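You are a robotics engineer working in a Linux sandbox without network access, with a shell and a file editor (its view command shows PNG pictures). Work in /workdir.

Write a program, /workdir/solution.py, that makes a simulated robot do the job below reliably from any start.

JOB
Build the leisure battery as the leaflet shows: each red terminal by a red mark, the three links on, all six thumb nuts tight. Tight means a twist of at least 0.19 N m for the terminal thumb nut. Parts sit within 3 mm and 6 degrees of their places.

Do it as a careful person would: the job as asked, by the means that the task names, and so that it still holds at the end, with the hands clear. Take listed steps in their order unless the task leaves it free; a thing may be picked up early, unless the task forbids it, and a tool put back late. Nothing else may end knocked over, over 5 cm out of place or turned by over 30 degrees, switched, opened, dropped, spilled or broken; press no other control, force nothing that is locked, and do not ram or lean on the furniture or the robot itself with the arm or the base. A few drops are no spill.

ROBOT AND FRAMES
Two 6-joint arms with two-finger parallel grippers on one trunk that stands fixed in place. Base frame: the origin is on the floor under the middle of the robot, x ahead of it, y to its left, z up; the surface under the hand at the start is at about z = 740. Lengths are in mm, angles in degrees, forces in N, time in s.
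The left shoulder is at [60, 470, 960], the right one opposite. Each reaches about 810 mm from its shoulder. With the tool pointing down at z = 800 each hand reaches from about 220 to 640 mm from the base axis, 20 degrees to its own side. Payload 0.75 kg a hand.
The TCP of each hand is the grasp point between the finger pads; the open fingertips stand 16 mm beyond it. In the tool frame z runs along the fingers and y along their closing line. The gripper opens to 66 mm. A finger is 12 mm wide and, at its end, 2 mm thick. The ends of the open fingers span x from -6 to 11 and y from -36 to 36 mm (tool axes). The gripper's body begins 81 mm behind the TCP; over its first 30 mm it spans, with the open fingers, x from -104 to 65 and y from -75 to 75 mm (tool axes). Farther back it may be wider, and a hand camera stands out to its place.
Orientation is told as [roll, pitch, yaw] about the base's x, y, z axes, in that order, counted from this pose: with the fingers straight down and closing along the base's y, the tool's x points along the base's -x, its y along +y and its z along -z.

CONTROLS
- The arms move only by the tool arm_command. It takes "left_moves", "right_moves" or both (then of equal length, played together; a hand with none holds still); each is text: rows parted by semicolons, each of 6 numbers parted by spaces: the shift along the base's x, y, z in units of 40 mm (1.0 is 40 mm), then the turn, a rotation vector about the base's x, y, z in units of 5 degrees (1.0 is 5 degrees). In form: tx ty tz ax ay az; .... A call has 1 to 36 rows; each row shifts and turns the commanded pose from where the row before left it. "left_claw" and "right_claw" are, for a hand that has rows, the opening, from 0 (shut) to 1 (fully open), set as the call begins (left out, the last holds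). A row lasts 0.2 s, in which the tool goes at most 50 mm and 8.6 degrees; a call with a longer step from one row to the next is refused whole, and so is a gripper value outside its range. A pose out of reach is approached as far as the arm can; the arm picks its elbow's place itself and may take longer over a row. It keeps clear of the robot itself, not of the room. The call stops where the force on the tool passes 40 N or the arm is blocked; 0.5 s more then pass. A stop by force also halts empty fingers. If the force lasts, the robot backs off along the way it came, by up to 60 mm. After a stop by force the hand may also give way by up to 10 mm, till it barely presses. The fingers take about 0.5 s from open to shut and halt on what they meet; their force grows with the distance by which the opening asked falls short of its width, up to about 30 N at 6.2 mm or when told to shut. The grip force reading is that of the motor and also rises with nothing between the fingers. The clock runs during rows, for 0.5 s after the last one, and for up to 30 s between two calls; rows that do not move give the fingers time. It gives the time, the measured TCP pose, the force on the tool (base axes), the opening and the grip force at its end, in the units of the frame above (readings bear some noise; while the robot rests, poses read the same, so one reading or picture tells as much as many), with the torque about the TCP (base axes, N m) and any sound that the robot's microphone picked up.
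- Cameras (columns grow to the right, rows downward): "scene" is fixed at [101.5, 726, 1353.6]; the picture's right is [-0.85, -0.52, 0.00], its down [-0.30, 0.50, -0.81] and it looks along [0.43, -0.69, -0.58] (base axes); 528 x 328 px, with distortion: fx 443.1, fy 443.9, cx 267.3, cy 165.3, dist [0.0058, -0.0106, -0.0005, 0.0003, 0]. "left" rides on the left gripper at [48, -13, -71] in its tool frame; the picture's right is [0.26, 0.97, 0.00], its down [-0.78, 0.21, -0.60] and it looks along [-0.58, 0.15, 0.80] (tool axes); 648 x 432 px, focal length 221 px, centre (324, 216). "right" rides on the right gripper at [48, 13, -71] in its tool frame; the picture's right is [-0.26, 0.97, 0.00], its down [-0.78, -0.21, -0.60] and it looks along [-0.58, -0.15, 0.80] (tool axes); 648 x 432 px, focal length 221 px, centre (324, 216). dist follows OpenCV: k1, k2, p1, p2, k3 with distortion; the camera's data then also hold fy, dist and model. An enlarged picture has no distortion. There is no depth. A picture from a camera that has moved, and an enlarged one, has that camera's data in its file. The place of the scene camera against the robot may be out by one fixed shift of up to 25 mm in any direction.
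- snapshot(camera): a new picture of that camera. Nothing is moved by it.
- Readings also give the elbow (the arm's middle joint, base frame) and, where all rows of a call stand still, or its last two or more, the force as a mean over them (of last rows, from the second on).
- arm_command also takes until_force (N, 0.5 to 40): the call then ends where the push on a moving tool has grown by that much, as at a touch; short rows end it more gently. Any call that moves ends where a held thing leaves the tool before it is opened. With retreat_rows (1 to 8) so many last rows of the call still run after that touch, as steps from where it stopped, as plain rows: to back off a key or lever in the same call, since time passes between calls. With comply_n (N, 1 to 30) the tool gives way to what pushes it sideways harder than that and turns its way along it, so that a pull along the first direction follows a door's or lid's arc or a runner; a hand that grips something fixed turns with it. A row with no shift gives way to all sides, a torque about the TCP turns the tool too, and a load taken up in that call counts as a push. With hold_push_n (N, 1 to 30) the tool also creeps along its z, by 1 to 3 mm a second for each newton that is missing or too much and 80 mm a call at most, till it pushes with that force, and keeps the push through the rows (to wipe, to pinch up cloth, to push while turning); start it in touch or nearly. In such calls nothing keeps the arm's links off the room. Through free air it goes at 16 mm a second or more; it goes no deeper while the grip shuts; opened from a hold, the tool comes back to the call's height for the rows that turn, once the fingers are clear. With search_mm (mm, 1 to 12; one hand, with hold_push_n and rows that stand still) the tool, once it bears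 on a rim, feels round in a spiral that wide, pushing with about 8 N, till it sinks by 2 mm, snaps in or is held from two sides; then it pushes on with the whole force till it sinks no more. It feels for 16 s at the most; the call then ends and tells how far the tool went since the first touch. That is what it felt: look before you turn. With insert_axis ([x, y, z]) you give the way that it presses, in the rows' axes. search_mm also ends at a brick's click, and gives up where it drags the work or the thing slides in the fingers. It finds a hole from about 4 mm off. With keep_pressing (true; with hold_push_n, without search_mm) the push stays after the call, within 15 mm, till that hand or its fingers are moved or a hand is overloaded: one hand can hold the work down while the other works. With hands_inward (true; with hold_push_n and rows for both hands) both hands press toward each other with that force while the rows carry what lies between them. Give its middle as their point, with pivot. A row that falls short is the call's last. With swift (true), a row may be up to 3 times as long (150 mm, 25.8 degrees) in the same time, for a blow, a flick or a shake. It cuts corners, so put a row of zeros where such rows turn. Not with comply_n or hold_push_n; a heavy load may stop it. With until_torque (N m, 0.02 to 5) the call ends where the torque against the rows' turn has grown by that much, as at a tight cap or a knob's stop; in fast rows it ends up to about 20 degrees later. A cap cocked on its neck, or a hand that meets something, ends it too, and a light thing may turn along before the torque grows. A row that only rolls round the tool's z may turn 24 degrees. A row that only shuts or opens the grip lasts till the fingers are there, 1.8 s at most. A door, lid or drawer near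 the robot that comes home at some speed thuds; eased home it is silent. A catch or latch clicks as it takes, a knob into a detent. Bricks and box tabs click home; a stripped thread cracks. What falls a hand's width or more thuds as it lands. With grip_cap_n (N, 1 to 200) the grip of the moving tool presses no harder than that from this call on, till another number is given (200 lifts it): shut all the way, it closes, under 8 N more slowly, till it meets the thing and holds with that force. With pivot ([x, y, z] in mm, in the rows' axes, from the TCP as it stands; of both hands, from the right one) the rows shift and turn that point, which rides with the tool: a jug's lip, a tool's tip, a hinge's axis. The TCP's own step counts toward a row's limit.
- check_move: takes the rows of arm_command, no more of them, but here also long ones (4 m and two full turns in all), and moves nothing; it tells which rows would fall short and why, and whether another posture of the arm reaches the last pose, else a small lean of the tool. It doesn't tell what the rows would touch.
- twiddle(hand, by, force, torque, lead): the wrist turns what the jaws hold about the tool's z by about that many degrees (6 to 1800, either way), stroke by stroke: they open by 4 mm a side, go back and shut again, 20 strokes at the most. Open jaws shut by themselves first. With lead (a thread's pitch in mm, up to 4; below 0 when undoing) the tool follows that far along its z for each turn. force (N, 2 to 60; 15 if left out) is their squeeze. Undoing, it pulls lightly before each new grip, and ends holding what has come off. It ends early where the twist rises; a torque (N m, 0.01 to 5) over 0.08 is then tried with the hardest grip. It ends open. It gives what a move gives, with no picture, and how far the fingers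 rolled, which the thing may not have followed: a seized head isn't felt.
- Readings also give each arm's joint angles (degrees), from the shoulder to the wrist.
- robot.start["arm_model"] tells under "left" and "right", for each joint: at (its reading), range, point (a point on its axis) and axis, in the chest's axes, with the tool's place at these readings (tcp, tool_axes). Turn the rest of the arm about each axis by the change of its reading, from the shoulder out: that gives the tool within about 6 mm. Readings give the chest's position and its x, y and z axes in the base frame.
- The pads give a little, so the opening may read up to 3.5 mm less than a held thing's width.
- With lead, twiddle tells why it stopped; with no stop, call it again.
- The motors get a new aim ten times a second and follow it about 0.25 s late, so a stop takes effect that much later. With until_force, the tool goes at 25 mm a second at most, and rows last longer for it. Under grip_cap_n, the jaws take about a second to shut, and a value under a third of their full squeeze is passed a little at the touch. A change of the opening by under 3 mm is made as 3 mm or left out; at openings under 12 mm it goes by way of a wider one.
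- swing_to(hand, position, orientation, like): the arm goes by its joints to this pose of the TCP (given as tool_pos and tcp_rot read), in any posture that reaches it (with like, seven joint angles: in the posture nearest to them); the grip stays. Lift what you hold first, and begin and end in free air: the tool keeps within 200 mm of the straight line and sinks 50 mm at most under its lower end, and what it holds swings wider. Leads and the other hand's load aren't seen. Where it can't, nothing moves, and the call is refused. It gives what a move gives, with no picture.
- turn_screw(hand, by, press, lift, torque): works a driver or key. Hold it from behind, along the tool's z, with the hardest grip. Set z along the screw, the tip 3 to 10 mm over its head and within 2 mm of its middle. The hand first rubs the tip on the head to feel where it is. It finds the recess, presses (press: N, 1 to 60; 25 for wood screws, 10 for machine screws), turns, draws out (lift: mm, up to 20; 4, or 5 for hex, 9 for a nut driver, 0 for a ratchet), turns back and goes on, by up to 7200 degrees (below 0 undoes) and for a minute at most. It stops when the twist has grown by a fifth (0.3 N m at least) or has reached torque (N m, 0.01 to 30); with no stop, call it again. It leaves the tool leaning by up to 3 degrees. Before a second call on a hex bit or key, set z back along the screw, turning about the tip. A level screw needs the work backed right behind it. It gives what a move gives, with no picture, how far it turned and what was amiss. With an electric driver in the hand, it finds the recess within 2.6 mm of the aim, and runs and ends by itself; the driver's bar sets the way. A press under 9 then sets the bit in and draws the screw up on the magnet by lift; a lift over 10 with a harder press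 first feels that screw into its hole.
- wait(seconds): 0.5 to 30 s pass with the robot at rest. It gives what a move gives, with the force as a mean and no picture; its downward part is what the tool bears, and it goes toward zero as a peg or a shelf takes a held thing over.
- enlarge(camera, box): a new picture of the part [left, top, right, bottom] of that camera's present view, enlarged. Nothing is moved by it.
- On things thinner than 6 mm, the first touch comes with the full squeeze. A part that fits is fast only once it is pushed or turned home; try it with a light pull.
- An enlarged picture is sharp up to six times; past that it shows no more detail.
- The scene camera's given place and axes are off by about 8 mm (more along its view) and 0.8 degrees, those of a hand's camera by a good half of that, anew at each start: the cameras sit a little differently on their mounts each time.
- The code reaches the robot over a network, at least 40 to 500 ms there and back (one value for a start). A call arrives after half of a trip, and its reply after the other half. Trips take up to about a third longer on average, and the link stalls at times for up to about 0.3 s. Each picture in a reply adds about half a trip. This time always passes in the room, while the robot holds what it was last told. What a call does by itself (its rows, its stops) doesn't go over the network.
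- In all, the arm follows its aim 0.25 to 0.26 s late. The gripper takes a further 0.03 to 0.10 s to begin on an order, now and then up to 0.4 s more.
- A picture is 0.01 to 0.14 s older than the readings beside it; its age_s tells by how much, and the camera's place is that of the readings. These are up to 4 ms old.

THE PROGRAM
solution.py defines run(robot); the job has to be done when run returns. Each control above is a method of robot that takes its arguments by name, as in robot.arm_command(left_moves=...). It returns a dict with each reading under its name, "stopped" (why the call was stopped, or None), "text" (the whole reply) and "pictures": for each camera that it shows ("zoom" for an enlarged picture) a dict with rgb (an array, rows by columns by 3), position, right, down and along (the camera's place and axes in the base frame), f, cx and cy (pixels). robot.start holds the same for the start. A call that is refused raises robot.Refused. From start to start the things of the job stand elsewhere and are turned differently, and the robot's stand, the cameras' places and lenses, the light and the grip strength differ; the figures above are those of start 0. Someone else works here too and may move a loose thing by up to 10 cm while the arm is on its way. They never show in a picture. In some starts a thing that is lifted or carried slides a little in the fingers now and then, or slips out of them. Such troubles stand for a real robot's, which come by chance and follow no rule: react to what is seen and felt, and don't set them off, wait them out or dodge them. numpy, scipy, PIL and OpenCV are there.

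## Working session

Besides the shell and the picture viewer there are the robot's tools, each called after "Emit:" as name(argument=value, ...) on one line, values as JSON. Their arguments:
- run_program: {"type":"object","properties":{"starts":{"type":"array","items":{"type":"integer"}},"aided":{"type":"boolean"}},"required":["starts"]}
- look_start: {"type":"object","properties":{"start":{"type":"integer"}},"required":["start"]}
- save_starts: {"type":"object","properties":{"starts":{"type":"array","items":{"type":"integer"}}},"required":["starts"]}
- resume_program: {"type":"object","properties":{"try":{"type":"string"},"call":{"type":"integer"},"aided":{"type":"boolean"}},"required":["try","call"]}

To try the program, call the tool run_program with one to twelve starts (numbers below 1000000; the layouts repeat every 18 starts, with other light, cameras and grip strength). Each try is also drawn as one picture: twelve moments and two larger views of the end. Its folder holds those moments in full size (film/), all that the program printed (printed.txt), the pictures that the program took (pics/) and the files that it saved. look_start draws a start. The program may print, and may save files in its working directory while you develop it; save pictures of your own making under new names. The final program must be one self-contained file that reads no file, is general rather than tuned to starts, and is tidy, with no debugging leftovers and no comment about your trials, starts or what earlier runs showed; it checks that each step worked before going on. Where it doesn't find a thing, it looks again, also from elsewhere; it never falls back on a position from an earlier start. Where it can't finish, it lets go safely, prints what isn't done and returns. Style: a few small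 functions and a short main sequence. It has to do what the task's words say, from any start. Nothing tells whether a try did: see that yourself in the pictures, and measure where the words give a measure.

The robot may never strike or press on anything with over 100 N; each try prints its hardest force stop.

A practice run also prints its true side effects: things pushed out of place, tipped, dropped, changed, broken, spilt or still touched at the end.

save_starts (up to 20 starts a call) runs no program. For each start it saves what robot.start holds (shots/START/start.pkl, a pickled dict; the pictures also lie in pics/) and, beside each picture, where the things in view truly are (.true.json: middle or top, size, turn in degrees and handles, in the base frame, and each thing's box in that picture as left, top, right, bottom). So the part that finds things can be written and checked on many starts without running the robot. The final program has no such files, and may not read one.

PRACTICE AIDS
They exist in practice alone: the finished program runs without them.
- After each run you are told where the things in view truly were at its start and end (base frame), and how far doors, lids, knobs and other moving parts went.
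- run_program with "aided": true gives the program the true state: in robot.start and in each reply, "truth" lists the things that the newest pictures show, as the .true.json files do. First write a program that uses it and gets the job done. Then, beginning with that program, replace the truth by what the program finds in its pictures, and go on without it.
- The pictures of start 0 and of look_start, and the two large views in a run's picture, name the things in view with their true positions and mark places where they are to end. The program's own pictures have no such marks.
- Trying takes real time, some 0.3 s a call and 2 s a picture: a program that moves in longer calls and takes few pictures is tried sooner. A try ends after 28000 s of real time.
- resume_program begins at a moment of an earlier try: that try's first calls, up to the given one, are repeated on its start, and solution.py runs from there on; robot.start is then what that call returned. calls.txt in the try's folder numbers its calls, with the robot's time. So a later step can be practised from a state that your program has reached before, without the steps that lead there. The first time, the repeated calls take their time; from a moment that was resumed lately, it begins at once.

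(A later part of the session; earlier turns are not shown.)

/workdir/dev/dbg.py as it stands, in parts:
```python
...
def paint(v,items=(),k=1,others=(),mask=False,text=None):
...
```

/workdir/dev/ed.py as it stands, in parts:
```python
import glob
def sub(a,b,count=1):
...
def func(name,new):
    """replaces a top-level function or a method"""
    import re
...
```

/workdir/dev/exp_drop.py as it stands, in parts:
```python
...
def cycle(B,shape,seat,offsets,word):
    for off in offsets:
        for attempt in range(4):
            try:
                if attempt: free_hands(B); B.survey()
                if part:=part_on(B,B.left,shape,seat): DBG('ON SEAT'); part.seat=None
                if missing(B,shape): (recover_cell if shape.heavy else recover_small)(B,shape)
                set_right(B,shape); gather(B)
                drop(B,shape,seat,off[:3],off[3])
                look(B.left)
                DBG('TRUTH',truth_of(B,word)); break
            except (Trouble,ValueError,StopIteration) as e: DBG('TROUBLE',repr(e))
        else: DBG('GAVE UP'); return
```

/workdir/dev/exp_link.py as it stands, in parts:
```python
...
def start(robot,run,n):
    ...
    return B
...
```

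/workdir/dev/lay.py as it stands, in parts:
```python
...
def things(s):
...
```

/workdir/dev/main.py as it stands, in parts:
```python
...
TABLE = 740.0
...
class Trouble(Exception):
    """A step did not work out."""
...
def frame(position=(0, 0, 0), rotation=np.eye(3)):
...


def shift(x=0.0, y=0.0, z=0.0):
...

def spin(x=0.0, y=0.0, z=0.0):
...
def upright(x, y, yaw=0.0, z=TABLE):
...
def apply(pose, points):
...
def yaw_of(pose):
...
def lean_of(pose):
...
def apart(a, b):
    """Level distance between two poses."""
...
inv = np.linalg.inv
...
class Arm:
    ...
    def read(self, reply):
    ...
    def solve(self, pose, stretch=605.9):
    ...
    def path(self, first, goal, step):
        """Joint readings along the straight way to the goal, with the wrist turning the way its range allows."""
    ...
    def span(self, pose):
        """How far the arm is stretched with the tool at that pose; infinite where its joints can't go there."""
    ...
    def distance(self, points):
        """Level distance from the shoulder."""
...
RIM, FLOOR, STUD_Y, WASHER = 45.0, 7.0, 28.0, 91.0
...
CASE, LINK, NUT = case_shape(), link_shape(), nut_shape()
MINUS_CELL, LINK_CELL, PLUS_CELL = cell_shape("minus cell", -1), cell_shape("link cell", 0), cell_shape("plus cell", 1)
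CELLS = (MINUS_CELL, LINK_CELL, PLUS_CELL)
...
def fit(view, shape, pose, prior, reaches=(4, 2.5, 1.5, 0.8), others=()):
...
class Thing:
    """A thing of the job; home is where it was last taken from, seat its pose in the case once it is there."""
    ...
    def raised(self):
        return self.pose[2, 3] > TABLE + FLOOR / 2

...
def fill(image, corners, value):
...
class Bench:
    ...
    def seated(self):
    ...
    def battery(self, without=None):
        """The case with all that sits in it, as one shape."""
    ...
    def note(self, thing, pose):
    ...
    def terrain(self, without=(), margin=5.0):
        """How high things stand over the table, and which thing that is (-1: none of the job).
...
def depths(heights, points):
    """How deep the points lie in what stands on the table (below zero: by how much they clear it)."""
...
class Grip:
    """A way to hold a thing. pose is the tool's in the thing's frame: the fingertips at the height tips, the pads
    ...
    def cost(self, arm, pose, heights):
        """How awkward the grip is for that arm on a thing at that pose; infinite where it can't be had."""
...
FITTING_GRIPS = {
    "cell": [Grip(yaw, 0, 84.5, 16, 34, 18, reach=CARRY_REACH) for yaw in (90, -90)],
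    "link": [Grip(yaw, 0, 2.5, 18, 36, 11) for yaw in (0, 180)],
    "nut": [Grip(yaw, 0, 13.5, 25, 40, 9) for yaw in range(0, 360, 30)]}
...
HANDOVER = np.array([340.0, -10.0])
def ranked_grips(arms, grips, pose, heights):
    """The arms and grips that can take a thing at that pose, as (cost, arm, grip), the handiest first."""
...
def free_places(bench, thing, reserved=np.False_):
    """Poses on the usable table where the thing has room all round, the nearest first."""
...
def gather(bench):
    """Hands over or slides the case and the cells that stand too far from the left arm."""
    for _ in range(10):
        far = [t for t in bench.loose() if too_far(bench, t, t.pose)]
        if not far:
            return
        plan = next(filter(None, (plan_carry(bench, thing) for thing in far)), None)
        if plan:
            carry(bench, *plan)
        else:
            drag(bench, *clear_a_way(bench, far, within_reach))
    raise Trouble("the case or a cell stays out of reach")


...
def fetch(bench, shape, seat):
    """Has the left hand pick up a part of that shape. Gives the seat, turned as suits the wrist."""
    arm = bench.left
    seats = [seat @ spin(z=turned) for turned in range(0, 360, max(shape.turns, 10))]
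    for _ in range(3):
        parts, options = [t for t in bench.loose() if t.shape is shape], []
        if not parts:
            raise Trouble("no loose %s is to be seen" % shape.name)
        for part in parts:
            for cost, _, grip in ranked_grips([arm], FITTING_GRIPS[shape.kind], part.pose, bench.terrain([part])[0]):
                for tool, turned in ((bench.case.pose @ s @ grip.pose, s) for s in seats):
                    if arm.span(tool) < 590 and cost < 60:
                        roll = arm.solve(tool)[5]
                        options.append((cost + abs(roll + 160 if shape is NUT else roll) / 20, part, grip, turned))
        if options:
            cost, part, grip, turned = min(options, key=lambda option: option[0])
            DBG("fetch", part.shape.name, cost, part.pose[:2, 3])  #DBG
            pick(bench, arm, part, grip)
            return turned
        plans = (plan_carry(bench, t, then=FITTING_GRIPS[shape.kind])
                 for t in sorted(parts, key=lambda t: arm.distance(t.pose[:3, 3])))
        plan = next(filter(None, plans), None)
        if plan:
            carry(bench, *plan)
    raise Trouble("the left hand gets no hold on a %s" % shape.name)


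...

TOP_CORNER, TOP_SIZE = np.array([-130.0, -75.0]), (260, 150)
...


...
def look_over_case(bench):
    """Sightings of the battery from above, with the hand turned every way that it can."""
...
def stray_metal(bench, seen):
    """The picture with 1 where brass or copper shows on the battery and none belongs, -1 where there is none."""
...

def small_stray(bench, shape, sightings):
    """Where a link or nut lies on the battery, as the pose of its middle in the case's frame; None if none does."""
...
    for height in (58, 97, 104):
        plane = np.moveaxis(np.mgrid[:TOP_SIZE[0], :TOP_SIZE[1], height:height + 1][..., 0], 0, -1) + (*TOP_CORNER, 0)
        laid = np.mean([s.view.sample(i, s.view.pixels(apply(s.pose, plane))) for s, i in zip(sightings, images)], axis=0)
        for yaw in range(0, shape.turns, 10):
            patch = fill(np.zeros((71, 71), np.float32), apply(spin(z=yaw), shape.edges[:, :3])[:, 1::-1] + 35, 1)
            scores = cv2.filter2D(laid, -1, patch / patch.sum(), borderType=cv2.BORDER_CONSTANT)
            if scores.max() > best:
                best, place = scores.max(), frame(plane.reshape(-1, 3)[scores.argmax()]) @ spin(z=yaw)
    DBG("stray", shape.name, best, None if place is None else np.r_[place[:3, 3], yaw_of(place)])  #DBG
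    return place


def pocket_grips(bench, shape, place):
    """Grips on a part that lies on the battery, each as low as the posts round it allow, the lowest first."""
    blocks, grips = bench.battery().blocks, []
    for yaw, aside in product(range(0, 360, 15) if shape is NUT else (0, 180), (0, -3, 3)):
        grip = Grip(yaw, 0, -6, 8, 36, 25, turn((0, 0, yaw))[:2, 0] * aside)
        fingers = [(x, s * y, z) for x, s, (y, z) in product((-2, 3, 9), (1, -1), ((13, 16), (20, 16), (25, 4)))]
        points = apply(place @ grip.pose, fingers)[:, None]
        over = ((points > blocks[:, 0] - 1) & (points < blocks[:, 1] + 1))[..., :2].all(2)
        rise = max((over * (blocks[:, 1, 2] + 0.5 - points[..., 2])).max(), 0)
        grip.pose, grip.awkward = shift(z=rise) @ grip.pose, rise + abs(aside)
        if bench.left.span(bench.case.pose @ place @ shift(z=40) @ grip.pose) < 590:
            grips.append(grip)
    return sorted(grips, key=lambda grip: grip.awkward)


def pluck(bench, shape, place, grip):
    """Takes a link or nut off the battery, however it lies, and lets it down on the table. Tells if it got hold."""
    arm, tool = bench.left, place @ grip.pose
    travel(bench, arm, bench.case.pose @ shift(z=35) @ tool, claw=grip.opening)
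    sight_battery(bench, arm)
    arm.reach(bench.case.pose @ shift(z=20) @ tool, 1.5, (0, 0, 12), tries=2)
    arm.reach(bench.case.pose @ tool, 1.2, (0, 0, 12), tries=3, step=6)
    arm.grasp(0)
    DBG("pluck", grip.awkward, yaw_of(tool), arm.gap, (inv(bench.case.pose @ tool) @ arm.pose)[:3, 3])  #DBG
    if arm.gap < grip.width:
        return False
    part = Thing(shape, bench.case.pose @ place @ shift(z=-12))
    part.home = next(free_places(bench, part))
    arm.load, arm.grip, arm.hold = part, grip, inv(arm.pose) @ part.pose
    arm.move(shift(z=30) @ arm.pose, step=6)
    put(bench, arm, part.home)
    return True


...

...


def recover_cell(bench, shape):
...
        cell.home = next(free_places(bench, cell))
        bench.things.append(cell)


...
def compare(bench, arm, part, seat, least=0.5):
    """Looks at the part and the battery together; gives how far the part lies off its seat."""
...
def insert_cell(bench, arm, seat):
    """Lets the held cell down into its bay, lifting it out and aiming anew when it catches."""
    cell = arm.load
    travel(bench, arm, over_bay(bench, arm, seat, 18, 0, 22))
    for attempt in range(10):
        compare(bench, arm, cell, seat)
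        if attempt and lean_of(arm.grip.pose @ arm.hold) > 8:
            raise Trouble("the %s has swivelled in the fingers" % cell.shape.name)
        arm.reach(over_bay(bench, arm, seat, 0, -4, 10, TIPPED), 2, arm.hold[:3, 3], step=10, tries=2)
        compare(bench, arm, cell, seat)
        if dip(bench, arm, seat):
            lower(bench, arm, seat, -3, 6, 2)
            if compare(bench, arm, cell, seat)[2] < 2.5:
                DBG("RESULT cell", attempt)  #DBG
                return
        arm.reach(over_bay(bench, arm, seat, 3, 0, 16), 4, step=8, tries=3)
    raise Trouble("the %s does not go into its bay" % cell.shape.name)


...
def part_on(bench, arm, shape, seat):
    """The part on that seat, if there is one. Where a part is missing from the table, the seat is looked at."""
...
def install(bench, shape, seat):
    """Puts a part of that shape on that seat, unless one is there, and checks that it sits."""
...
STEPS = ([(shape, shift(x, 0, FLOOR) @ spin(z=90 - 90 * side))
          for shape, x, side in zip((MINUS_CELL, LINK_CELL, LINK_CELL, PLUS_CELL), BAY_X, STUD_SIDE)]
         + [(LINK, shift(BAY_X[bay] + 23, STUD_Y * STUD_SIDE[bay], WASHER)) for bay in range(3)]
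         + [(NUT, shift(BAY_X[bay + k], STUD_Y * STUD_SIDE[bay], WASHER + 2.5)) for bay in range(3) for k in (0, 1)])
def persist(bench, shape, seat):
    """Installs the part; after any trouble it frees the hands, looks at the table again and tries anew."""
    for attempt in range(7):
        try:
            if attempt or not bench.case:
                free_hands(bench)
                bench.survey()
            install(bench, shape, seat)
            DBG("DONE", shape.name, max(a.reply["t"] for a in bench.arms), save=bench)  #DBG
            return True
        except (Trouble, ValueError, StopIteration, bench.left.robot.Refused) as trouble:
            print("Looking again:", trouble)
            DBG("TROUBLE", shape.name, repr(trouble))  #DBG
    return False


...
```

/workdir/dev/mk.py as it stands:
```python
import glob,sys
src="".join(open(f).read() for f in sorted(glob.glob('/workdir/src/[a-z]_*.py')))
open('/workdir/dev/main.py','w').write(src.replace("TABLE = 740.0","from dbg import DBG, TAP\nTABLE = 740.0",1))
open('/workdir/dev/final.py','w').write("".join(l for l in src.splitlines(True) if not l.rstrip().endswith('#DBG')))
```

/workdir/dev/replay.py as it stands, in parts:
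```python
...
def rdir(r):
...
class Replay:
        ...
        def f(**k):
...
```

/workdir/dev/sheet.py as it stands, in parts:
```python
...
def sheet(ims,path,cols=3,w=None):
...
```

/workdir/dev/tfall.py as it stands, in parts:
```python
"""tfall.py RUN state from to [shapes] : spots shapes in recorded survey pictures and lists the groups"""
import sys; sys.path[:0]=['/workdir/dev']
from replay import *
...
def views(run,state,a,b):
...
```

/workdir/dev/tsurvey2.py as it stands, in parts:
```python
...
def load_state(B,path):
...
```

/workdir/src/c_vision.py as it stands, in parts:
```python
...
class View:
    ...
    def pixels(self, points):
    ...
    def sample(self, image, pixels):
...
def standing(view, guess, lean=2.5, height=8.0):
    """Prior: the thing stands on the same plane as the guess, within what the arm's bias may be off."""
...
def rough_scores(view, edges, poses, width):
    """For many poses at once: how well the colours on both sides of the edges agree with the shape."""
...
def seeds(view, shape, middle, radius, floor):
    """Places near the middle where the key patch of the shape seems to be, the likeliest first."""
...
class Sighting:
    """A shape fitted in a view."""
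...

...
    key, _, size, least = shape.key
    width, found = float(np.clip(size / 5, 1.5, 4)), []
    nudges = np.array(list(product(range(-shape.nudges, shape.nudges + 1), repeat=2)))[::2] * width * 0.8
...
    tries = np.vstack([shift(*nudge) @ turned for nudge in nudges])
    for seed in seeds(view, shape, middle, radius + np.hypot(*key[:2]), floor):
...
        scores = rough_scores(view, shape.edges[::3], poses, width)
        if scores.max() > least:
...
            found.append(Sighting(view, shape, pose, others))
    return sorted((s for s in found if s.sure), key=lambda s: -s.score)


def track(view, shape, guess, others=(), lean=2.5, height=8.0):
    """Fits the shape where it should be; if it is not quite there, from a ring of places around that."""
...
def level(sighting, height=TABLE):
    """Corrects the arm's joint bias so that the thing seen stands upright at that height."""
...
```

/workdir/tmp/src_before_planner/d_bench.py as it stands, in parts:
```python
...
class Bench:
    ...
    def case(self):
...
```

```bash
cd /workdir; cat > tmp/e.py <<'EOF'
import sys; sys.path[:0]=['/workdir/dev']
from ed import *
func("spot",'''def spot(view, shape, middle, radius, others=(), floor=TABLE, tilts=((0, 0),)):
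    """The things of that shape that stand on the floor near the middle, with one of the tilts; the surest first."""
    key, _, size, least = shape.key
    width, found = float(np.clip(size / 5, 1.5, 4)), []
    nudges = np.array(list(product(range(-shape.nudges, shape.nudges + 1), repeat=2)))[::2] * width * 0.8
    turned = [upright(0, 0, yaw, key[2]) @ spin(*tilt) @ inv(shift(*key))
              for yaw, tilt in product(range(0, shape.turns, 5), tilts)]
    tries = np.vstack([shift(*nudge) @ turned for nudge in nudges])
    for seed in seeds(view, shape, middle, radius + np.hypot(*key[:2]), floor):
        poses = shift(*seed, floor) @ tries
        scores = rough_scores(view, shape.edges[::3], poses, width)
        if scores.max() > least:
            guess, reaches = poses[np.argmax(scores)], np.array([2.5, 1.6, 1, 0.6, 0.4]) * width
            pose = fit(view, shape, guess, standing(view, guess, 2.5 * len(tilts)), reaches, others)
            found.append(Sighting(view, shape, pose, others))
    return sorted((s for s in found if s.sure), key=lambda s: -s.score)
''')
func("recover_cell",'''def askew_cell(bench, shape, sightings):
    """The pose in the case's frame of a cell that stands on the rim or hangs in a bay's mouth; None if none does."""
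    found = [(cell.score, inv(seen.pose) @ cell.pose) for seen, floor in product(sightings, (RIM, RIM - 25))
             for cell in spot(seen.view, shape, seen.pose[:2, 3], 130, [(seen.shape, seen.pose)], TABLE + floor, ASKEW)]
    DBG("cells", *["%.0f %s %s;" % (s, apply(p, (0, 0, 50)), lean_of(p).round()) for s, p in sorted(found, key=lambda f: -f[0])])  #DBG
    found = [f for f in found if all(apart(f[1], t.seat) > 12 for t in bench.seated())]
    return max(found, key=lambda f: f[0])[1] if found else None


def recover_cell(bench, shape):
    """Notes a cell that stands askew on the case among the loose things, so that it is taken from there."""
    place = askew_cell(bench, shape, list(look_over_case(bench)))
    if place is not None:
        cell = Thing(shape, bench.case.pose @ place)
        cell.home = next(free_places(bench, cell))
        bench.things.append(cell)
''')
sub("""TOP_CORNER, TOP_SIZE = np.array([-130.0, -75.0]), (260, 150)
""","""TOP_CORNER, TOP_SIZE = np.array([-130.0, -75.0]), (260, 150)
ASKEW = ((0, 0), (25, 0), (-25, 0), (0, 25), (0, -25))
""")
EOF
python3 tmp/e.py; python3 dev/mk.py; cat > dev/taskew.py <<'EOF'
"""taskew.py RUN shape n... : the askew-cell finder on recorded overhead pictures that end at calls n"""
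import sys; sys.path[:0]=['/workdir/dev']
from tfall import *
import glob,main
run=sys.argv[1]; shape=CELLS[int(sys.argv[2])]; d=rdir(run); L=[l.split() for l in open(d+'/dbg.txt')]; out=[]
main.DBG=lambda *a,**k: print(*a[:9])
for n in map(int,sys.argv[3:]):
    ov=[int(l[0]) for l in L if l[1]=='over' and n-14<int(l[0])<=n]
    B,V,R=views(run,[f for f in sorted(glob.glob(d+'/ov/*state.pkl')) if int(f[-14:-10])<=n][-1],min(ov),n+1); S=[]
    for v in V:
        if v.n in ov: s=track(v,B.battery(),B.case.pose); level(s); S.append(s)
    t=time.time(); p=askew_cell(B,shape,S); print(n,'%.1fs'%(time.time()-t),[' '.join(l[2:]) for l in L if l[1]=='TRUTH' and int(l[0])<n][-1])
    for s in S: out.append(dbg.paint(s.view,[] if p is None else [(shape,s.pose@p)],others=[(s.shape,s.pose)]))
sheet(out[:12],'/workdir/tmp/s.png',4,400)
EOF
python3 dev/taskew.py 53_127 2 33 67 149 657
```

```text
cells 29 [-41.2  -0.8  58.1] 1.0; 29 [47.9 -0.4 88.8] 30.0; 29 [46.8  0.4 87.8] 30.0; 29 [47.5 -0.4 88.3] 29.0; 28 [47.3  0.2 88.3] 31.0; 26 [47.4 -0.4 87.1] 28.0; 26 [47.1 -0.4 86.6] 28.0; 26 [46.3  0.4 87.3] 29.0;
33 4.2s [([46.0, 0.0, 89.0], -180, 28)]
cells 27 [-41.   -1.   58.9] 1.0; 25 [50.2  9.1 73. ] 30.0; 25 [ 3.5  0.2 57.7] 2.0; 23 [ 3.4  0.3 57.7] 1.0; 23 [51.5  9.5 69.9] 29.0; 22 [-41.5  -0.3  57.7] 2.0; 20 [-41.4  -0.7  58.9] 2.0; 16 [51.2  9.3 71.1] 29.0;
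67 4.0s [([52.0, 9.0, 72.0], -180, 29)]
cells 26 [51.5  9.6 70. ] 29.0; 25 [50.3  9.1 72.7] 30.0; 25 [-40.9  -0.9  59. ] 1.0; 21 [-41.4  -0.3  57.9] 2.0; 20 [ 3.4  0.6 57.8] 1.0; 18 [-41.3  -1.   58.9] 2.0; 17 [51.9  9.5 70.4] 29.0; 12 [51.   9.3 71.4] 29.0;
149 4.1s [([52.0, 9.0, 72.0], -180, 29)]
cells 27 [-40.9  -0.9  59. ] 1.0; 25 [50.1  9.1 72.9] 30.0; 23 [51.7  9.7 69.3] 29.0; 22 [-41.4  -0.2  57.9] 2.0; 19 [ 3.4  0.5 57.7] 1.0; 17 [-41.2  -1.   59.2] 2.0; 16 [51.   9.2 71.5] 29.0; 16 [51.6  9.5 70.7] 29.0;
657 4.1s [([52.0, 9.0, 72.0], -180, 29)]
```

View /workdir/tmp/s.png

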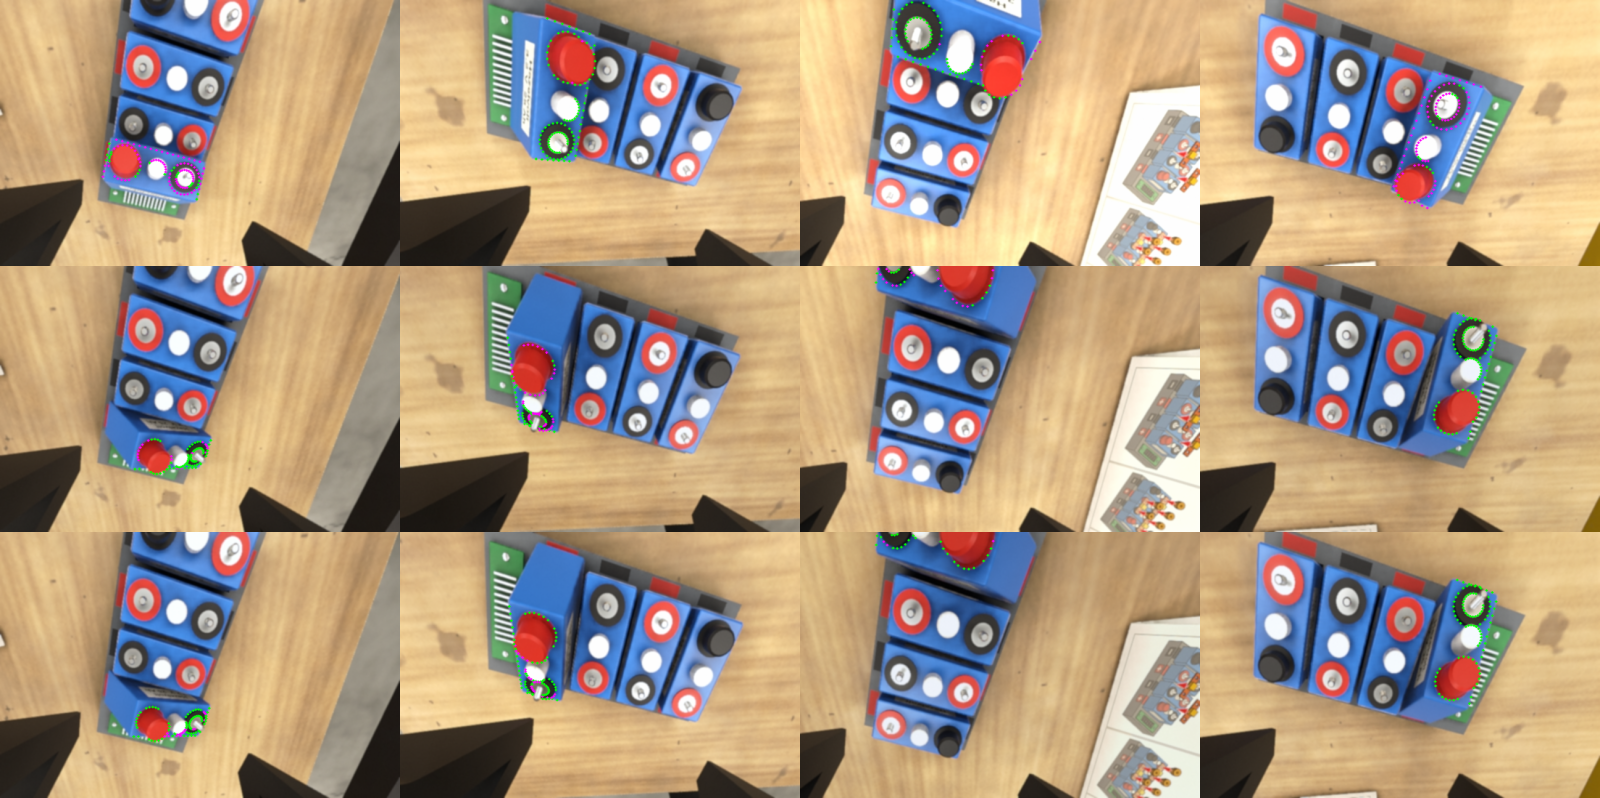

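```bash
cd /workdir; sed -i 's/for attempt in range(4):/for attempt in range(3):/' dev/exp_drop.py; cat > solution.py <<'EOF'
import sys; sys.path[:0]=['/workdir/dev']
from exp_drop import *
def run(robot):
    B=start(robot,'053_start127',51)
    cycle(B,*STEPS[3],[(18,12,60,5),(3,0,54,0),(30,-10,60,-10),(14,2,60,0),(1,8,46,0)],'cell')
    try: install(B,*STEPS[3]); print('installed')
    except Trouble as e: print(e)
EOF
```

```text
(no output)
```

Emit:
resume_program(try="053_start127", call=212, aided=true)

```text
start 127: the program ran to its end; ended at 946 s after 312 calls; force stops 0; side effects: none; picture: runs/054_start127/film.png
truly, at the start (base frame, mm): cell case middle [483.0, 200.0, 764.0], turned 71.0 degrees; minus end cell middle [338.0, 416.0, 791.0], turned -29.0 degrees; link cell middle [338.0, 251.0, 789.0], turned -25.0 degrees; link cell middle [431.0, 7.0, 789.0], turned -148.0 degrees; plus end cell middle [546.0, 444.0, 791.0], turned -83.0 degrees; copper cell link middle [337.0, 41.0, 746.0], turned -146.0 degrees; copper cell link middle [392.0, -104.0, 746.0], turned -72.0 degrees; copper cell link middle [549.0, -47.0, 746.0], turned 139.0 degrees; terminal thumb nut middle [406.0, -292.0, 751.0], turned -116.0 degrees; terminal thumb nut middle [319.0, -234.0, 751.0], turned -77.0 degrees; terminal thumb nut middle [590.0, -132.0, 751.0], turned -158.0 degrees; terminal thumb nut middle [414.0, -180.0, 751.0], turned -72.0 degrees; terminal thumb nut middle [488.0, -275.0, 751.0], turned 150.0 degrees; terminal thumb nut middle [616.0, -179.0, 751.0], turned -77.0 degrees; large burner lid middle [380.0, -390.0, 747.0], turned -90.0 degrees; pan support middle [515.0, -440.0, 764.0], turned -95.0 degrees
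truly, at the end (base frame, mm): cell case middle [454.0, 219.0, 764.0], turned 71.0 degrees; minus end cell middle [427.0, 136.0, 798.0], turned 71.0 degrees; link cell middle [456.0, 223.0, 796.0], turned 71.0 degrees; link cell middle [442.0, 181.0, 796.0], turned -109.0 degrees; plus end cell middle [470.0, 267.0, 798.0], turned -109.0 degrees; copper cell link middle [309.0, -67.0, 746.0], turned -147.0 degrees; copper cell link middle [392.0, -104.0, 746.0], turned -72.0 degrees; copper cell link middle [549.0, -47.0, 746.0], turned 139.0 degrees; terminal thumb nut middle [406.0, -292.0, 751.0], turned -116.0 degrees; terminal thumb nut middle [319.0, -234.0, 751.0], turned -77.0 degrees; terminal thumb nut middle [590.0, -132.0, 751.0], turned -158.0 degrees; terminal thumb nut middle [414.0, -180.0, 751.0], turned -72.0 degrees; terminal thumb nut middle [488.0, -275.0, 751.0], turned 150.0 degrees; terminal thumb nut middle [616.0, -179.0, 751.0], turned -77.0 degrees; small burner crown middle [366.0, -477.0, 750.0], turned -130.0 degrees; large burner lid middle [380.0, -390.0, 747.0], turned -90.0 degrees
the left hand gets no hold on a plus cell
```

```bash
cd /workdir; grep -v " reach \| over \| lower \| slide \| compare " runs/054_start127/dbg.txt | cut -c1-170
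```

```text
16 cells 28 [-40.9  -1.   59. ] 1.0; 25 [51.6  9.6 69.6] 29.0; 25 [50.3  9.1 72.5] 30.0; 22 [-41.5  -0.3  57.7] 3.0; 21 [ 3.6  0.3 57.3] 2.0; 19 [-41.3  -0.8  58.8] 2.0; 
16 TROUBLE Trouble('the left hand gets no hold on a plus cell')
82 survey 2 40 case 457 220 72; nut 595 -132 0; nut 419 -180 3; link 397 -104 107; nut 323 -235 -0; nut 492 -275 0; nut 620 -180 -0; link 314 -69 33; nut 410 -293 -0; lin
98 cells 26 [-40.8  -0.7  58.8] 1.0; 25 [50.3  9.1 72.7] 30.0; 24 [51.5  9.6 69.9] 29.0; 22 [-41.6  -0.2  57.6] 3.0; 21 [ 3.2  0.4 57.8] 2.0; 17 [52.   9.5 70.4] 29.0; 14
98 carry plus cell left 0.00 [492.8 258.2] [528. 360.]
101 locate plus cell 1.00 125 [ 0.6 -0.9  0.3] [-27.2   9.8]
103 locate plus cell 0.98 121 [-0.2  0.2 -0.5] [-27.2   9.6]
105 grasp plus cell 15.70 26.80 [ 0.1 -0.2  0.4]
109 put 0.95 77 [  0.1 -22.5   2.2] 14.83
113 fetch plus cell 0.57 [528. 360.]
116 locate plus cell 0.98 118 [-0.2  3.2 -0.4] [-0.   0.2]
119 locate plus cell 1.00 108 [-0.   0.1  0.2] [-0.2 -0. ]
122 grasp plus cell 15.70 26.40 [ 0.1  0.1 -0.5]
131 DROP plus cell [18. 12. 60.] 5
132 TRUTH [([44.0, 8.0, 94.0], -180, 28)]
149 cells 28 [-40.9  -0.8  58.3] 1.0; 27 [45.2  5.4 91.7] 36.0; 26 [45.2  5.3 91.4] 35.0; 25 [45.4  5.5 91.4] 35.0; 22 [45.4  5.4 91.7] 36.0; 22 [-41.3  -0.2  57.6] 2.0; 
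149 fetch plus cell 29.14 [476.8 289.9]
152 locate plus cell 0.99 103 [-0.4  0.6  1.2] [ -5.7 -33.5]
154 locate plus cell 0.99 96 [-0.3  0.1  0.2] [ -5.7 -33.4]
158 grasp plus cell 15.70 26.90 [-1.3  0.  -0.6]
166 DROP plus cell [ 3.  0. 54.] 0
167 TRUTH []
170 ON SEAT
170 TROUBLE Trouble('the left hand gets no hold on a plus cell')
238 survey 3 40 case 458 218 71; nut 419 -180 -0; nut 492 -276 -0; nut 323 -235 0; link 397 -105 108; link 314 -67 33; nut 595 -133 0; nut 621 -180 0; nut 410 -292 0; lin
241 ON SEAT
241 TROUBLE Trouble('the left hand gets no hold on a plus cell')
309 survey 4 40 case 459 219 71; nut 419 -180 0; nut 594 -133 -0; nut 492 -275 0; nut 323 -235 -0; link 396 -104 108; nut 411 -293 0; link 314 -68 33; nut 621 -180 0; lin
312 ON SEAT
312 TROUBLE Trouble('the left hand gets no hold on a plus cell')
312 GAVE UP
```

```bash
cd /workdir; cat > tmp/t5.py <<'EOF'
import sys; sys.path[:0]=['/workdir/dev']
from tfall import *
import glob,main
d=rdir('54_127'); B,V,R=views('54_127',rdir('53_127')+'/ov/0050_state.pkl',4,17); S=[]
for v in V: s=track(v,B.battery(),B.case.pose); level(s); S.append(s); B.note(B.case,s.footing)
p=askew_cell(B,PLUS_CELL,S); c=Thing(PLUS_CELL,B.case.pose@p); B.things.append(c); a=B.left
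for g in FITTING_GRIPS['cell']:
    tool=c.pose@g.pose
    for w in ([c],[c,*B.seated()]):
        h=B.terrain(w)[0]; print(g.cost(a,c.pose,h),a.span(tool),a.span(shift(z=28)@tool),depths(h,apply(c.pose,g.hand)).max(),a.distance(c.pose[:3,3]),a.solve(tool),a.span(B.case.pose@STEPS[3][1]@g.pose))
EOF
python3 tmp/t5.py
```

```text
inf 346.19807704444554 352.8927676417377 9.432546844637955 480.57595942769086 [-29.2  12.7  31.6  18.1  17.9 -27. ] 476.67819697608854
0.899513184289926 346.19807704444554 352.8927676417377 -46.067453155362045 480.57595942769086 [-29.2  12.7  31.6  18.1  17.9 -27. ] 476.67819697608854
inf 341.5114677707413 348.1012319244283 9.432546844637955 480.57595942769086 [-29.4  12.5  32.7  19.1  17.2 151.8] inf
5.0612933770799495 341.5114677707413 348.1012319244283 -46.067453155362045 480.57595942769086 [-29.4  12.5  32.7  19.1  17.2 151.8] inf
```

```bash
cd /workdir; python3 - <<'EOF'
import glob,re,numpy as np
X=[]
for f in glob.glob('/workdir/runs/0[34][38]_*/dbg.txt'):
    g=False
    for l in open(f):
        w=l.split()
        if w[1]=='grasp': g='cell' in l
        if w[1]=='put': g=False
        if w[1]=='compare' and g:
            X.append(np.array(re.findall(r'hold \[([^\]]*)\]',l)[0].split(),float)); g=False
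X=np.array(X); print(len(X)); print(np.percentile(X,[0,2,10,50,90,98,100],axis=0).round(1))
EOF
cat > tmp/e.py <<'EOF'
import sys; sys.path[:0]=['/workdir/dev']
from ed import *
sub("""            for cost, _, grip in ranked_grips([arm], FITTING_GRIPS[shape.kind], part.pose, bench.terrain([part])[0]):
""","""            heights = bench.terrain([part, *bench.seated() * part.raised])[0]
            for cost, _, grip in ranked_grips([arm], FITTING_GRIPS[shape.kind], part.pose, heights):
""")
sub("return self.pose[2, 3] > TABLE + FLOOR / 2","return bool(self.pose[2, 3] > TABLE + FLOOR / 2)")
sub("""    for attempt in range(10):
        compare(bench, arm, cell, seat)
        if attempt and lean_of""","""    for _ in range(10):
        compare(bench, arm, cell, seat)
        if lean_of""")
sub('DBG("RESULT cell", attempt)','DBG("RESULT cell", _)')
EOF
python3 tmp/e.py; python3 dev/mk.py; grep -n "raised\|\.home" src/*.py
```

```text
151
[[ -5.4  -1.9  97.7]
 [ -1.2  -1.8  98. ]
 [  0.3  -1.3  99.3]
 [  1.8  -0.2 100.6]
 [  2.9   0.8 103.2]
 [  3.6   1.2 106.4]
 [  4.9   1.8 109.7]]
src/d_bench.py:17:        self.shape, self.pose, self.home, self.seat = shape, pose, pose, None
src/d_bench.py:20:    def raised(self):
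src/e_hands.py:127:    if thing.raised:
src/e_hands.py:155:    thing.home = thing.home if thing.raised else thing.pose
src/f_plan.py:130:    DBG("raised", arm.gap, arm.squeeze, (inv(cell.pose) @ arm.pose)[:3, 3], np.array(arm.reply[arm.side + "_contact_force"]))  #DBG
src/f_plan.py:176:            heights = bench.terrain([part, *bench.seated() * part.raised])[0]
src/f_stray.py:85:    part.home = next(free_places(bench, part))
src/f_stray.py:88:    put(bench, arm, part.home)
src/f_stray.py:116:        cell.home = next(free_places(bench, cell))
src/g_build.py:220:            put(bench, arm, arm.load.home)
```

```bash
cd /workdir; python3 - <<'EOF'
s=open('dev/exp_drop.py').read()
s=s.replace("if part:=part_on(B,B.left,shape,seat): DBG('ON SEAT'); part.seat=None\n                ","if part:=part_on(B,B.left,shape,seat): DBG('ON SEAT'); return\n                ")
open('dev/exp_drop.py','w').write(s)
EOF
cat > solution.py <<'EOF'
import sys; sys.path[:0]=['/workdir/dev']
from exp_drop import *
def run(robot):
    B=start(robot,'048_start127',225)
    cycle(B,*STEPS[5],[(6,7,30,0),(-15,25,32,20),(3,-2,24,12),(20,40,32,-50)],'copper')
    try: install(B,*STEPS[5]); print('installed')
    except Trouble as e: print(e)
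EOF
```

```text
(no output)
```

Emit:
resume_program(try="048_start127", call=225, aided=true)

```text
start 127: the program ran to its end; ended at 930 s after 325 calls; force stops 0; side effects: none; picture: runs/055_start127/film.png
truly, at the start (base frame, mm): cell case middle [483.0, 200.0, 764.0], turned 71.0 degrees; minus end cell middle [338.0, 416.0, 791.0], turned -29.0 degrees; link cell middle [338.0, 251.0, 789.0], turned -25.0 degrees; link cell middle [431.0, 7.0, 789.0], turned -148.0 degrees; plus end cell middle [546.0, 444.0, 791.0], turned -83.0 degrees; copper cell link middle [337.0, 41.0, 746.0], turned -146.0 degrees; copper cell link middle [392.0, -104.0, 746.0], turned -72.0 degrees; copper cell link middle [549.0, -47.0, 746.0], turned 139.0 degrees; terminal thumb nut middle [406.0, -292.0, 751.0], turned -116.0 degrees; terminal thumb nut middle [319.0, -234.0, 751.0], turned -77.0 degrees; terminal thumb nut middle [590.0, -132.0, 751.0], turned -158.0 degrees; terminal thumb nut middle [414.0, -180.0, 751.0], turned -72.0 degrees; terminal thumb nut middle [488.0, -275.0, 751.0], turned 150.0 degrees; terminal thumb nut middle [616.0, -179.0, 751.0], turned -77.0 degrees; large burner lid middle [380.0, -390.0, 747.0], turned -90.0 degrees; pan support middle [515.0, -440.0, 764.0], turned -95.0 degrees
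truly, at the end (base frame, mm): 
the left hand gets no hold on a link
```

```bash
cd /workdir; grep -v " reach \| over \| lower \| slide \| compare \| locate " runs/055_start127/dbg.txt | sed -E 's/nut [-0-9 ]+; //g' | cut -c1-170
```

```text
0 carry link right 0.00 [ 396.7 -104.9] [348. -12.]
10 grasp link 14.90 26.80 [-0.8  0.7 -0.1]
14 put 1.00 29 [ 0.5 -1.5 -0.3] 1.08
18 fetch link 8.41 [348. -12.]
28 grasp link 17.30 26.90 [ 0.7 -0.3  0.3]
36 DROP link [ 6.  7. 30.] 0
37 TRUTH [([-16.0, -20.0, 102.0], 167, 33)]
53 stray link 0.62 [-17. -23.  97. 170.]
60 pluck 0.00 -10.00 19.20 [ 0.5 -3.   1.6]
64 put 0.56 57 [ 3.  -0.1  7.6] 3.53
97 survey 2 16 case 458 219 71; link 554 181 56; link 553 -48 138; [ 0.9 -0.2 -0.1 -2.8 -0.8  0.5] [-0.7  0.1 -0.6  1.9 -0.5 -0.1]
97 carry link right 25.00 [553.4 -48.4] [372.  12.]
104 grasp link 14.90 26.70 [0.2 1.1 0.2]
108 put 0.97 38 [ 0.8 -1.6  0.4] 1.83
112 fetch link 4.21 [372.  12.]
123 grasp link 17.30 27.50 [ 1.4 -0.9 -0.8]
131 DROP link [-15.  25.  32.] 20
132 TRUTH [([-22.0, -25.0, 100.0], 11, 154)]
148 stray link 0.76 [-24. -23.  97.  10.]
156 pluck 0.00 10.00 17.00 [-0.6 -0.4  2.5]
160 put 0.60 40 [-2.1  1.1 19. ] 2.16
231 survey 3 40 case 456 220 70; link 555 179 56; upturned link 521 92 79; [ 0.9 -0.2 -0.1 -2.8 -0.8  0.5] [-0.7  0.1 -0.6  1.9 -0.5 -0.1]
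231 TROUBLE Trouble('the left hand gets no hold on a link')
297 survey 4 40 case 456 220 70; link 554 181 55; upturned link 520 89 80; [ 0.9 -0.2 -0.1 -2.8 -0.8  0.5] [-0.7  0.1 -0.6  1.9 -0.5 -0.1]
297 TROUBLE Trouble('the left hand gets no hold on a link')
325 survey 5 16 case 456 221 70; link 554 181 56; upturned link 520 91 80; [ 0.9 -0.2 -0.1 -2.8 -0.8  0.5] [-0.7  0.1 -0.6  1.9 -0.5 -0.1]
325 TROUBLE Trouble('the left hand gets no hold on a link')
325 GAVE UP
```

```bash
cd /workdir; cat > tmp/e.py <<'EOF'
import sys; sys.path[:0]=['/workdir/dev']
from ed import *
func("small_stray",'''def small_stray(bench, shape, sightings):
    """About where a link or nut lies on the battery, as a pose in the case's frame; None if none does."""
    images, best, place = [stray_metal(bench, seen) for seen in sightings], 0.1, None
    for floor in (46, 85, 92):
        plane = np.mgrid[-130:130, -75:75, floor:floor + 1][..., 0].transpose(1, 2, 0)
        laid = np.mean([seen.view.sample(image, seen.view.pixels(apply(seen.pose @ shift(z=12), plane)))
                        for seen, image in zip(sightings, images)], axis=0)
        for yaw in range(0, shape.turns, 10):
            patch = fill(np.zeros((71, 71), np.float32), apply(spin(z=yaw), shape.edges[:, :3])[:, 1::-1] + 35, 1)
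            scores = cv2.filter2D(laid, -1, patch / patch.sum(), borderType=cv2.BORDER_CONSTANT)
            if scores.max() > best:
                best, place = scores.max(), frame(plane.reshape(-1, 3)[scores.argmax()]) @ spin(z=yaw)
    DBG("stray", shape.name, best, None if place is None else np.r_[place[:3, 3], yaw_of(place)])  #DBG
    return place


def resting_place(bench, shape, grips):
    """A free place near where the hands meet, at which the left hand has room for one of the grips."""
    heights = bench.terrain(margin=20)[0]
    for pose, turned in product(free_places(bench, Thing(shape, upright(*HANDOVER))), (0, 180)):
        if any(grip.cost(bench.left, pose @ spin(z=turned), heights) < 30 for grip in grips):
            return pose @ spin(z=turned)
    raise Trouble("there is no free place for the %s" % shape.name)
''')
sub("""TOP_CORNER, TOP_SIZE = np.array([-130.0, -75.0]), (260, 150)
""","")
sub("grip = Grip(yaw, 0, -6, 8, 36, 25,","grip = Grip(yaw, 0, 6, 8, 36, 25,")
sub("""    arm, tool = bench.left, place @ grip.pose
""","""    arm, tool, part = bench.left, place @ grip.pose, Thing(shape, resting_place(bench, shape, [grip]))
""")
sub("""    part = Thing(shape, bench.case.pose @ place @ shift(z=-12))
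    part.home = next(free_places(bench, part))
    arm.load, arm.grip, arm.hold = part, grip, inv(arm.pose) @ part.pose
""","""    arm.load, arm.grip, arm.hold = part, grip, inv(arm.pose) @ bench.case.pose @ place
""")
sub("        cell.home = next(free_places(bench, cell))\n","        cell.home = resting_place(bench, shape, FITTING_GRIPS[shape.kind])\n")
sub("ValueError, StopIteration, ","ValueError, ")
EOF
python3 tmp/e.py; python3 dev/mk.py; cat > tmp/t6.py <<'EOF'
import sys; sys.path[:0]=['/workdir/dev']
from tfall import *
import glob
for d in sorted(glob.glob('/workdir/runs/048_*')):
    S=sorted(glob.glob(d+'/ov/*state.pkl')); R=None
    if 'B' not in dir(): B,_,_=views('55_127',S[0],0,0)
    out=[]
    for f in (S[1],S[4],S[8]):
        load_state(B,f); t=time.time()
        for shape,g in ((PLUS_CELL,FITTING_GRIPS['cell']),(LINK,[Grip(0,0,6,8,36,25)]),(NUT,[Grip(75,0,6,8,36,25)])):
            try: p=resting_place(B,shape,g); out.append('%d,%d,%d'%(*p[:2,3],yaw_of(p)))
            except Trouble: out.append('NONE')
        out.append('(%.1fs)'%(time.time()-t))
    print(d[-3:],*out)
EOF
timeout 500 python3 tmp/t6.py
```

```text
124 348,60,0 360,-12,0 360,-12,0 (1.3s) 348,60,0 360,-24,-29 384,-12,0 (1.5s) 348,60,0 384,-12,0 396,0,0 (1.7s)
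125 240,288,-29 276,-24,90 336,0,0 (0.7s) 336,264,90 276,-24,90 336,0,180 (0.9s) 324,36,0 348,12,0 336,0,180 (1.0s)
126 288,324,-59 384,-12,-90 408,0,0 (0.9s) 336,228,90 384,-12,-90 288,-60,0 (1.2s) 300,228,90 336,-12,-90 348,-24,180 (1.5s)
127 336,348,-59 564,180,29 576,204,0 (1.7s) 324,36,0 336,12,0 336,12,180 (0.8s) 324,36,0 336,-12,0 336,-12,0 (0.9s)
128 228,240,0 348,-12,150 372,-12,180 (0.7s) 324,36,0 336,-12,0 336,-12,0 (0.9s) 324,36,0 336,-12,0 336,-12,0 (1.0s)
129 300,72,90 312,60,0 348,48,0 (0.5s) 300,72,90 300,72,180 276,60,0 (0.9s) 324,36,0 336,-12,0 336,-12,0 (1.1s)
130 348,72,29 348,-12,150 384,0,0 (1.0s) 324,36,0 336,-12,0 336,-12,0 (1.3s) 324,36,0 336,-12,0 336,-12,0 (1.5s)
131 300,24,0 300,-12,59 312,-36,0 (0.9s) 300,24,0 300,-12,59 312,-36,0 (1.1s) 300,24,0 300,-12,59 312,-36,0 (1.4s)
132 456,204,59 504,216,29 480,228,0 (1.6s) 276,12,-59 276,-12,-90 264,-12,180 (1.0s) 300,24,90 336,-24,-90 336,-12,180 (1.2s)
133 336,72,29 384,0,180 408,12,180 (1.0s) 324,36,0 336,-12,0 336,-12,0 (1.2s) 324,36,0 336,-12,0 336,-12,0 (1.4s)
134 300,84,0 360,-12,180 396,0,0 (0.7s) 300,24,0 336,-12,0 336,-12,180 (0.9s) 300,24,0 336,-12,0 336,-12,180 (1.0s)
135 324,36,0 336,-12,0 336,-12,0 (0.8s) 324,36,0 336,-12,0 336,-12,0 (1.0s) 324,36,0 336,-12,0 336,-12,0 (1.3s)
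```

```bash
cd /workdir; ls; ls src dev; cat solution.py | head -30; python3 dev/mk.py; wc dev/final.py dev/final_v2.py; awk 'length>120' dev/final.py | wc -l; ls runs | tail -20
```

```text
dev
pics
runs
shots
solution.py
src
start0
tmp
dev:
__pycache__
calls.py
collect.py
data.py
dbg.py
dip.py
dips.py
dp.sh
ds.py
e1.py
ed.py
exp_dip.py
exp_drop.py
exp_link.py
final.py
final_v2.py
fit0.py
fit1.py
fit2.py
fric.py
fric2.py
fric3.py
jt.py
lay.py
lib.py
main.py
mk.py
mon.sh
moves.py
ov.py
replay.py
sheet.py
snug.py
stub.py
t1.py
t10.py
t11.py
t12.py
t13.py
t2.py
t3.py
t4.py
t5.py
t6.py
t7.py
t8.py
t9.py
tap.py
taskew.py
tcheck.py
tcol.py
tdips.py
tfall.py
tly.py
tmap.py
tn.py
tn2.py
tplan.py
tr.py
tslips.py
tstray.py
tsurvey.py
tsurvey2.py
vis.py
xp.py

src:
__pycache__
a_motion.py
b_shapes.py
c_vision.py
d_bench.py
e_hands.py
f_plan.py
f_stray.py
g_build.py
import sys; sys.path[:0]=['/workdir/dev']
from exp_drop import *
def run(robot):
    B=start(robot,'048_start127',225)
    cycle(B,*STEPS[5],[(6,7,30,0),(-15,25,32,20),(3,-2,24,12),(20,40,32,-50)],'copper')
    try: install(B,*STEPS[5]); print('installed')
    except Trouble as e: print(e)
  1638  10816  81409 dev/final.py
  1499   9889  74205 dev/final_v2.py
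  3137  20705 155614 total
0
048_start134
048_start135
049_start125
050_start300
050_start301
050_start302
050_start303
050_start304
050_start305
050_start306
050_start307
050_start308
050_start309
050_start310
050_start311
051_start131
052_start131
053_start127
054_start127
055_start127
```

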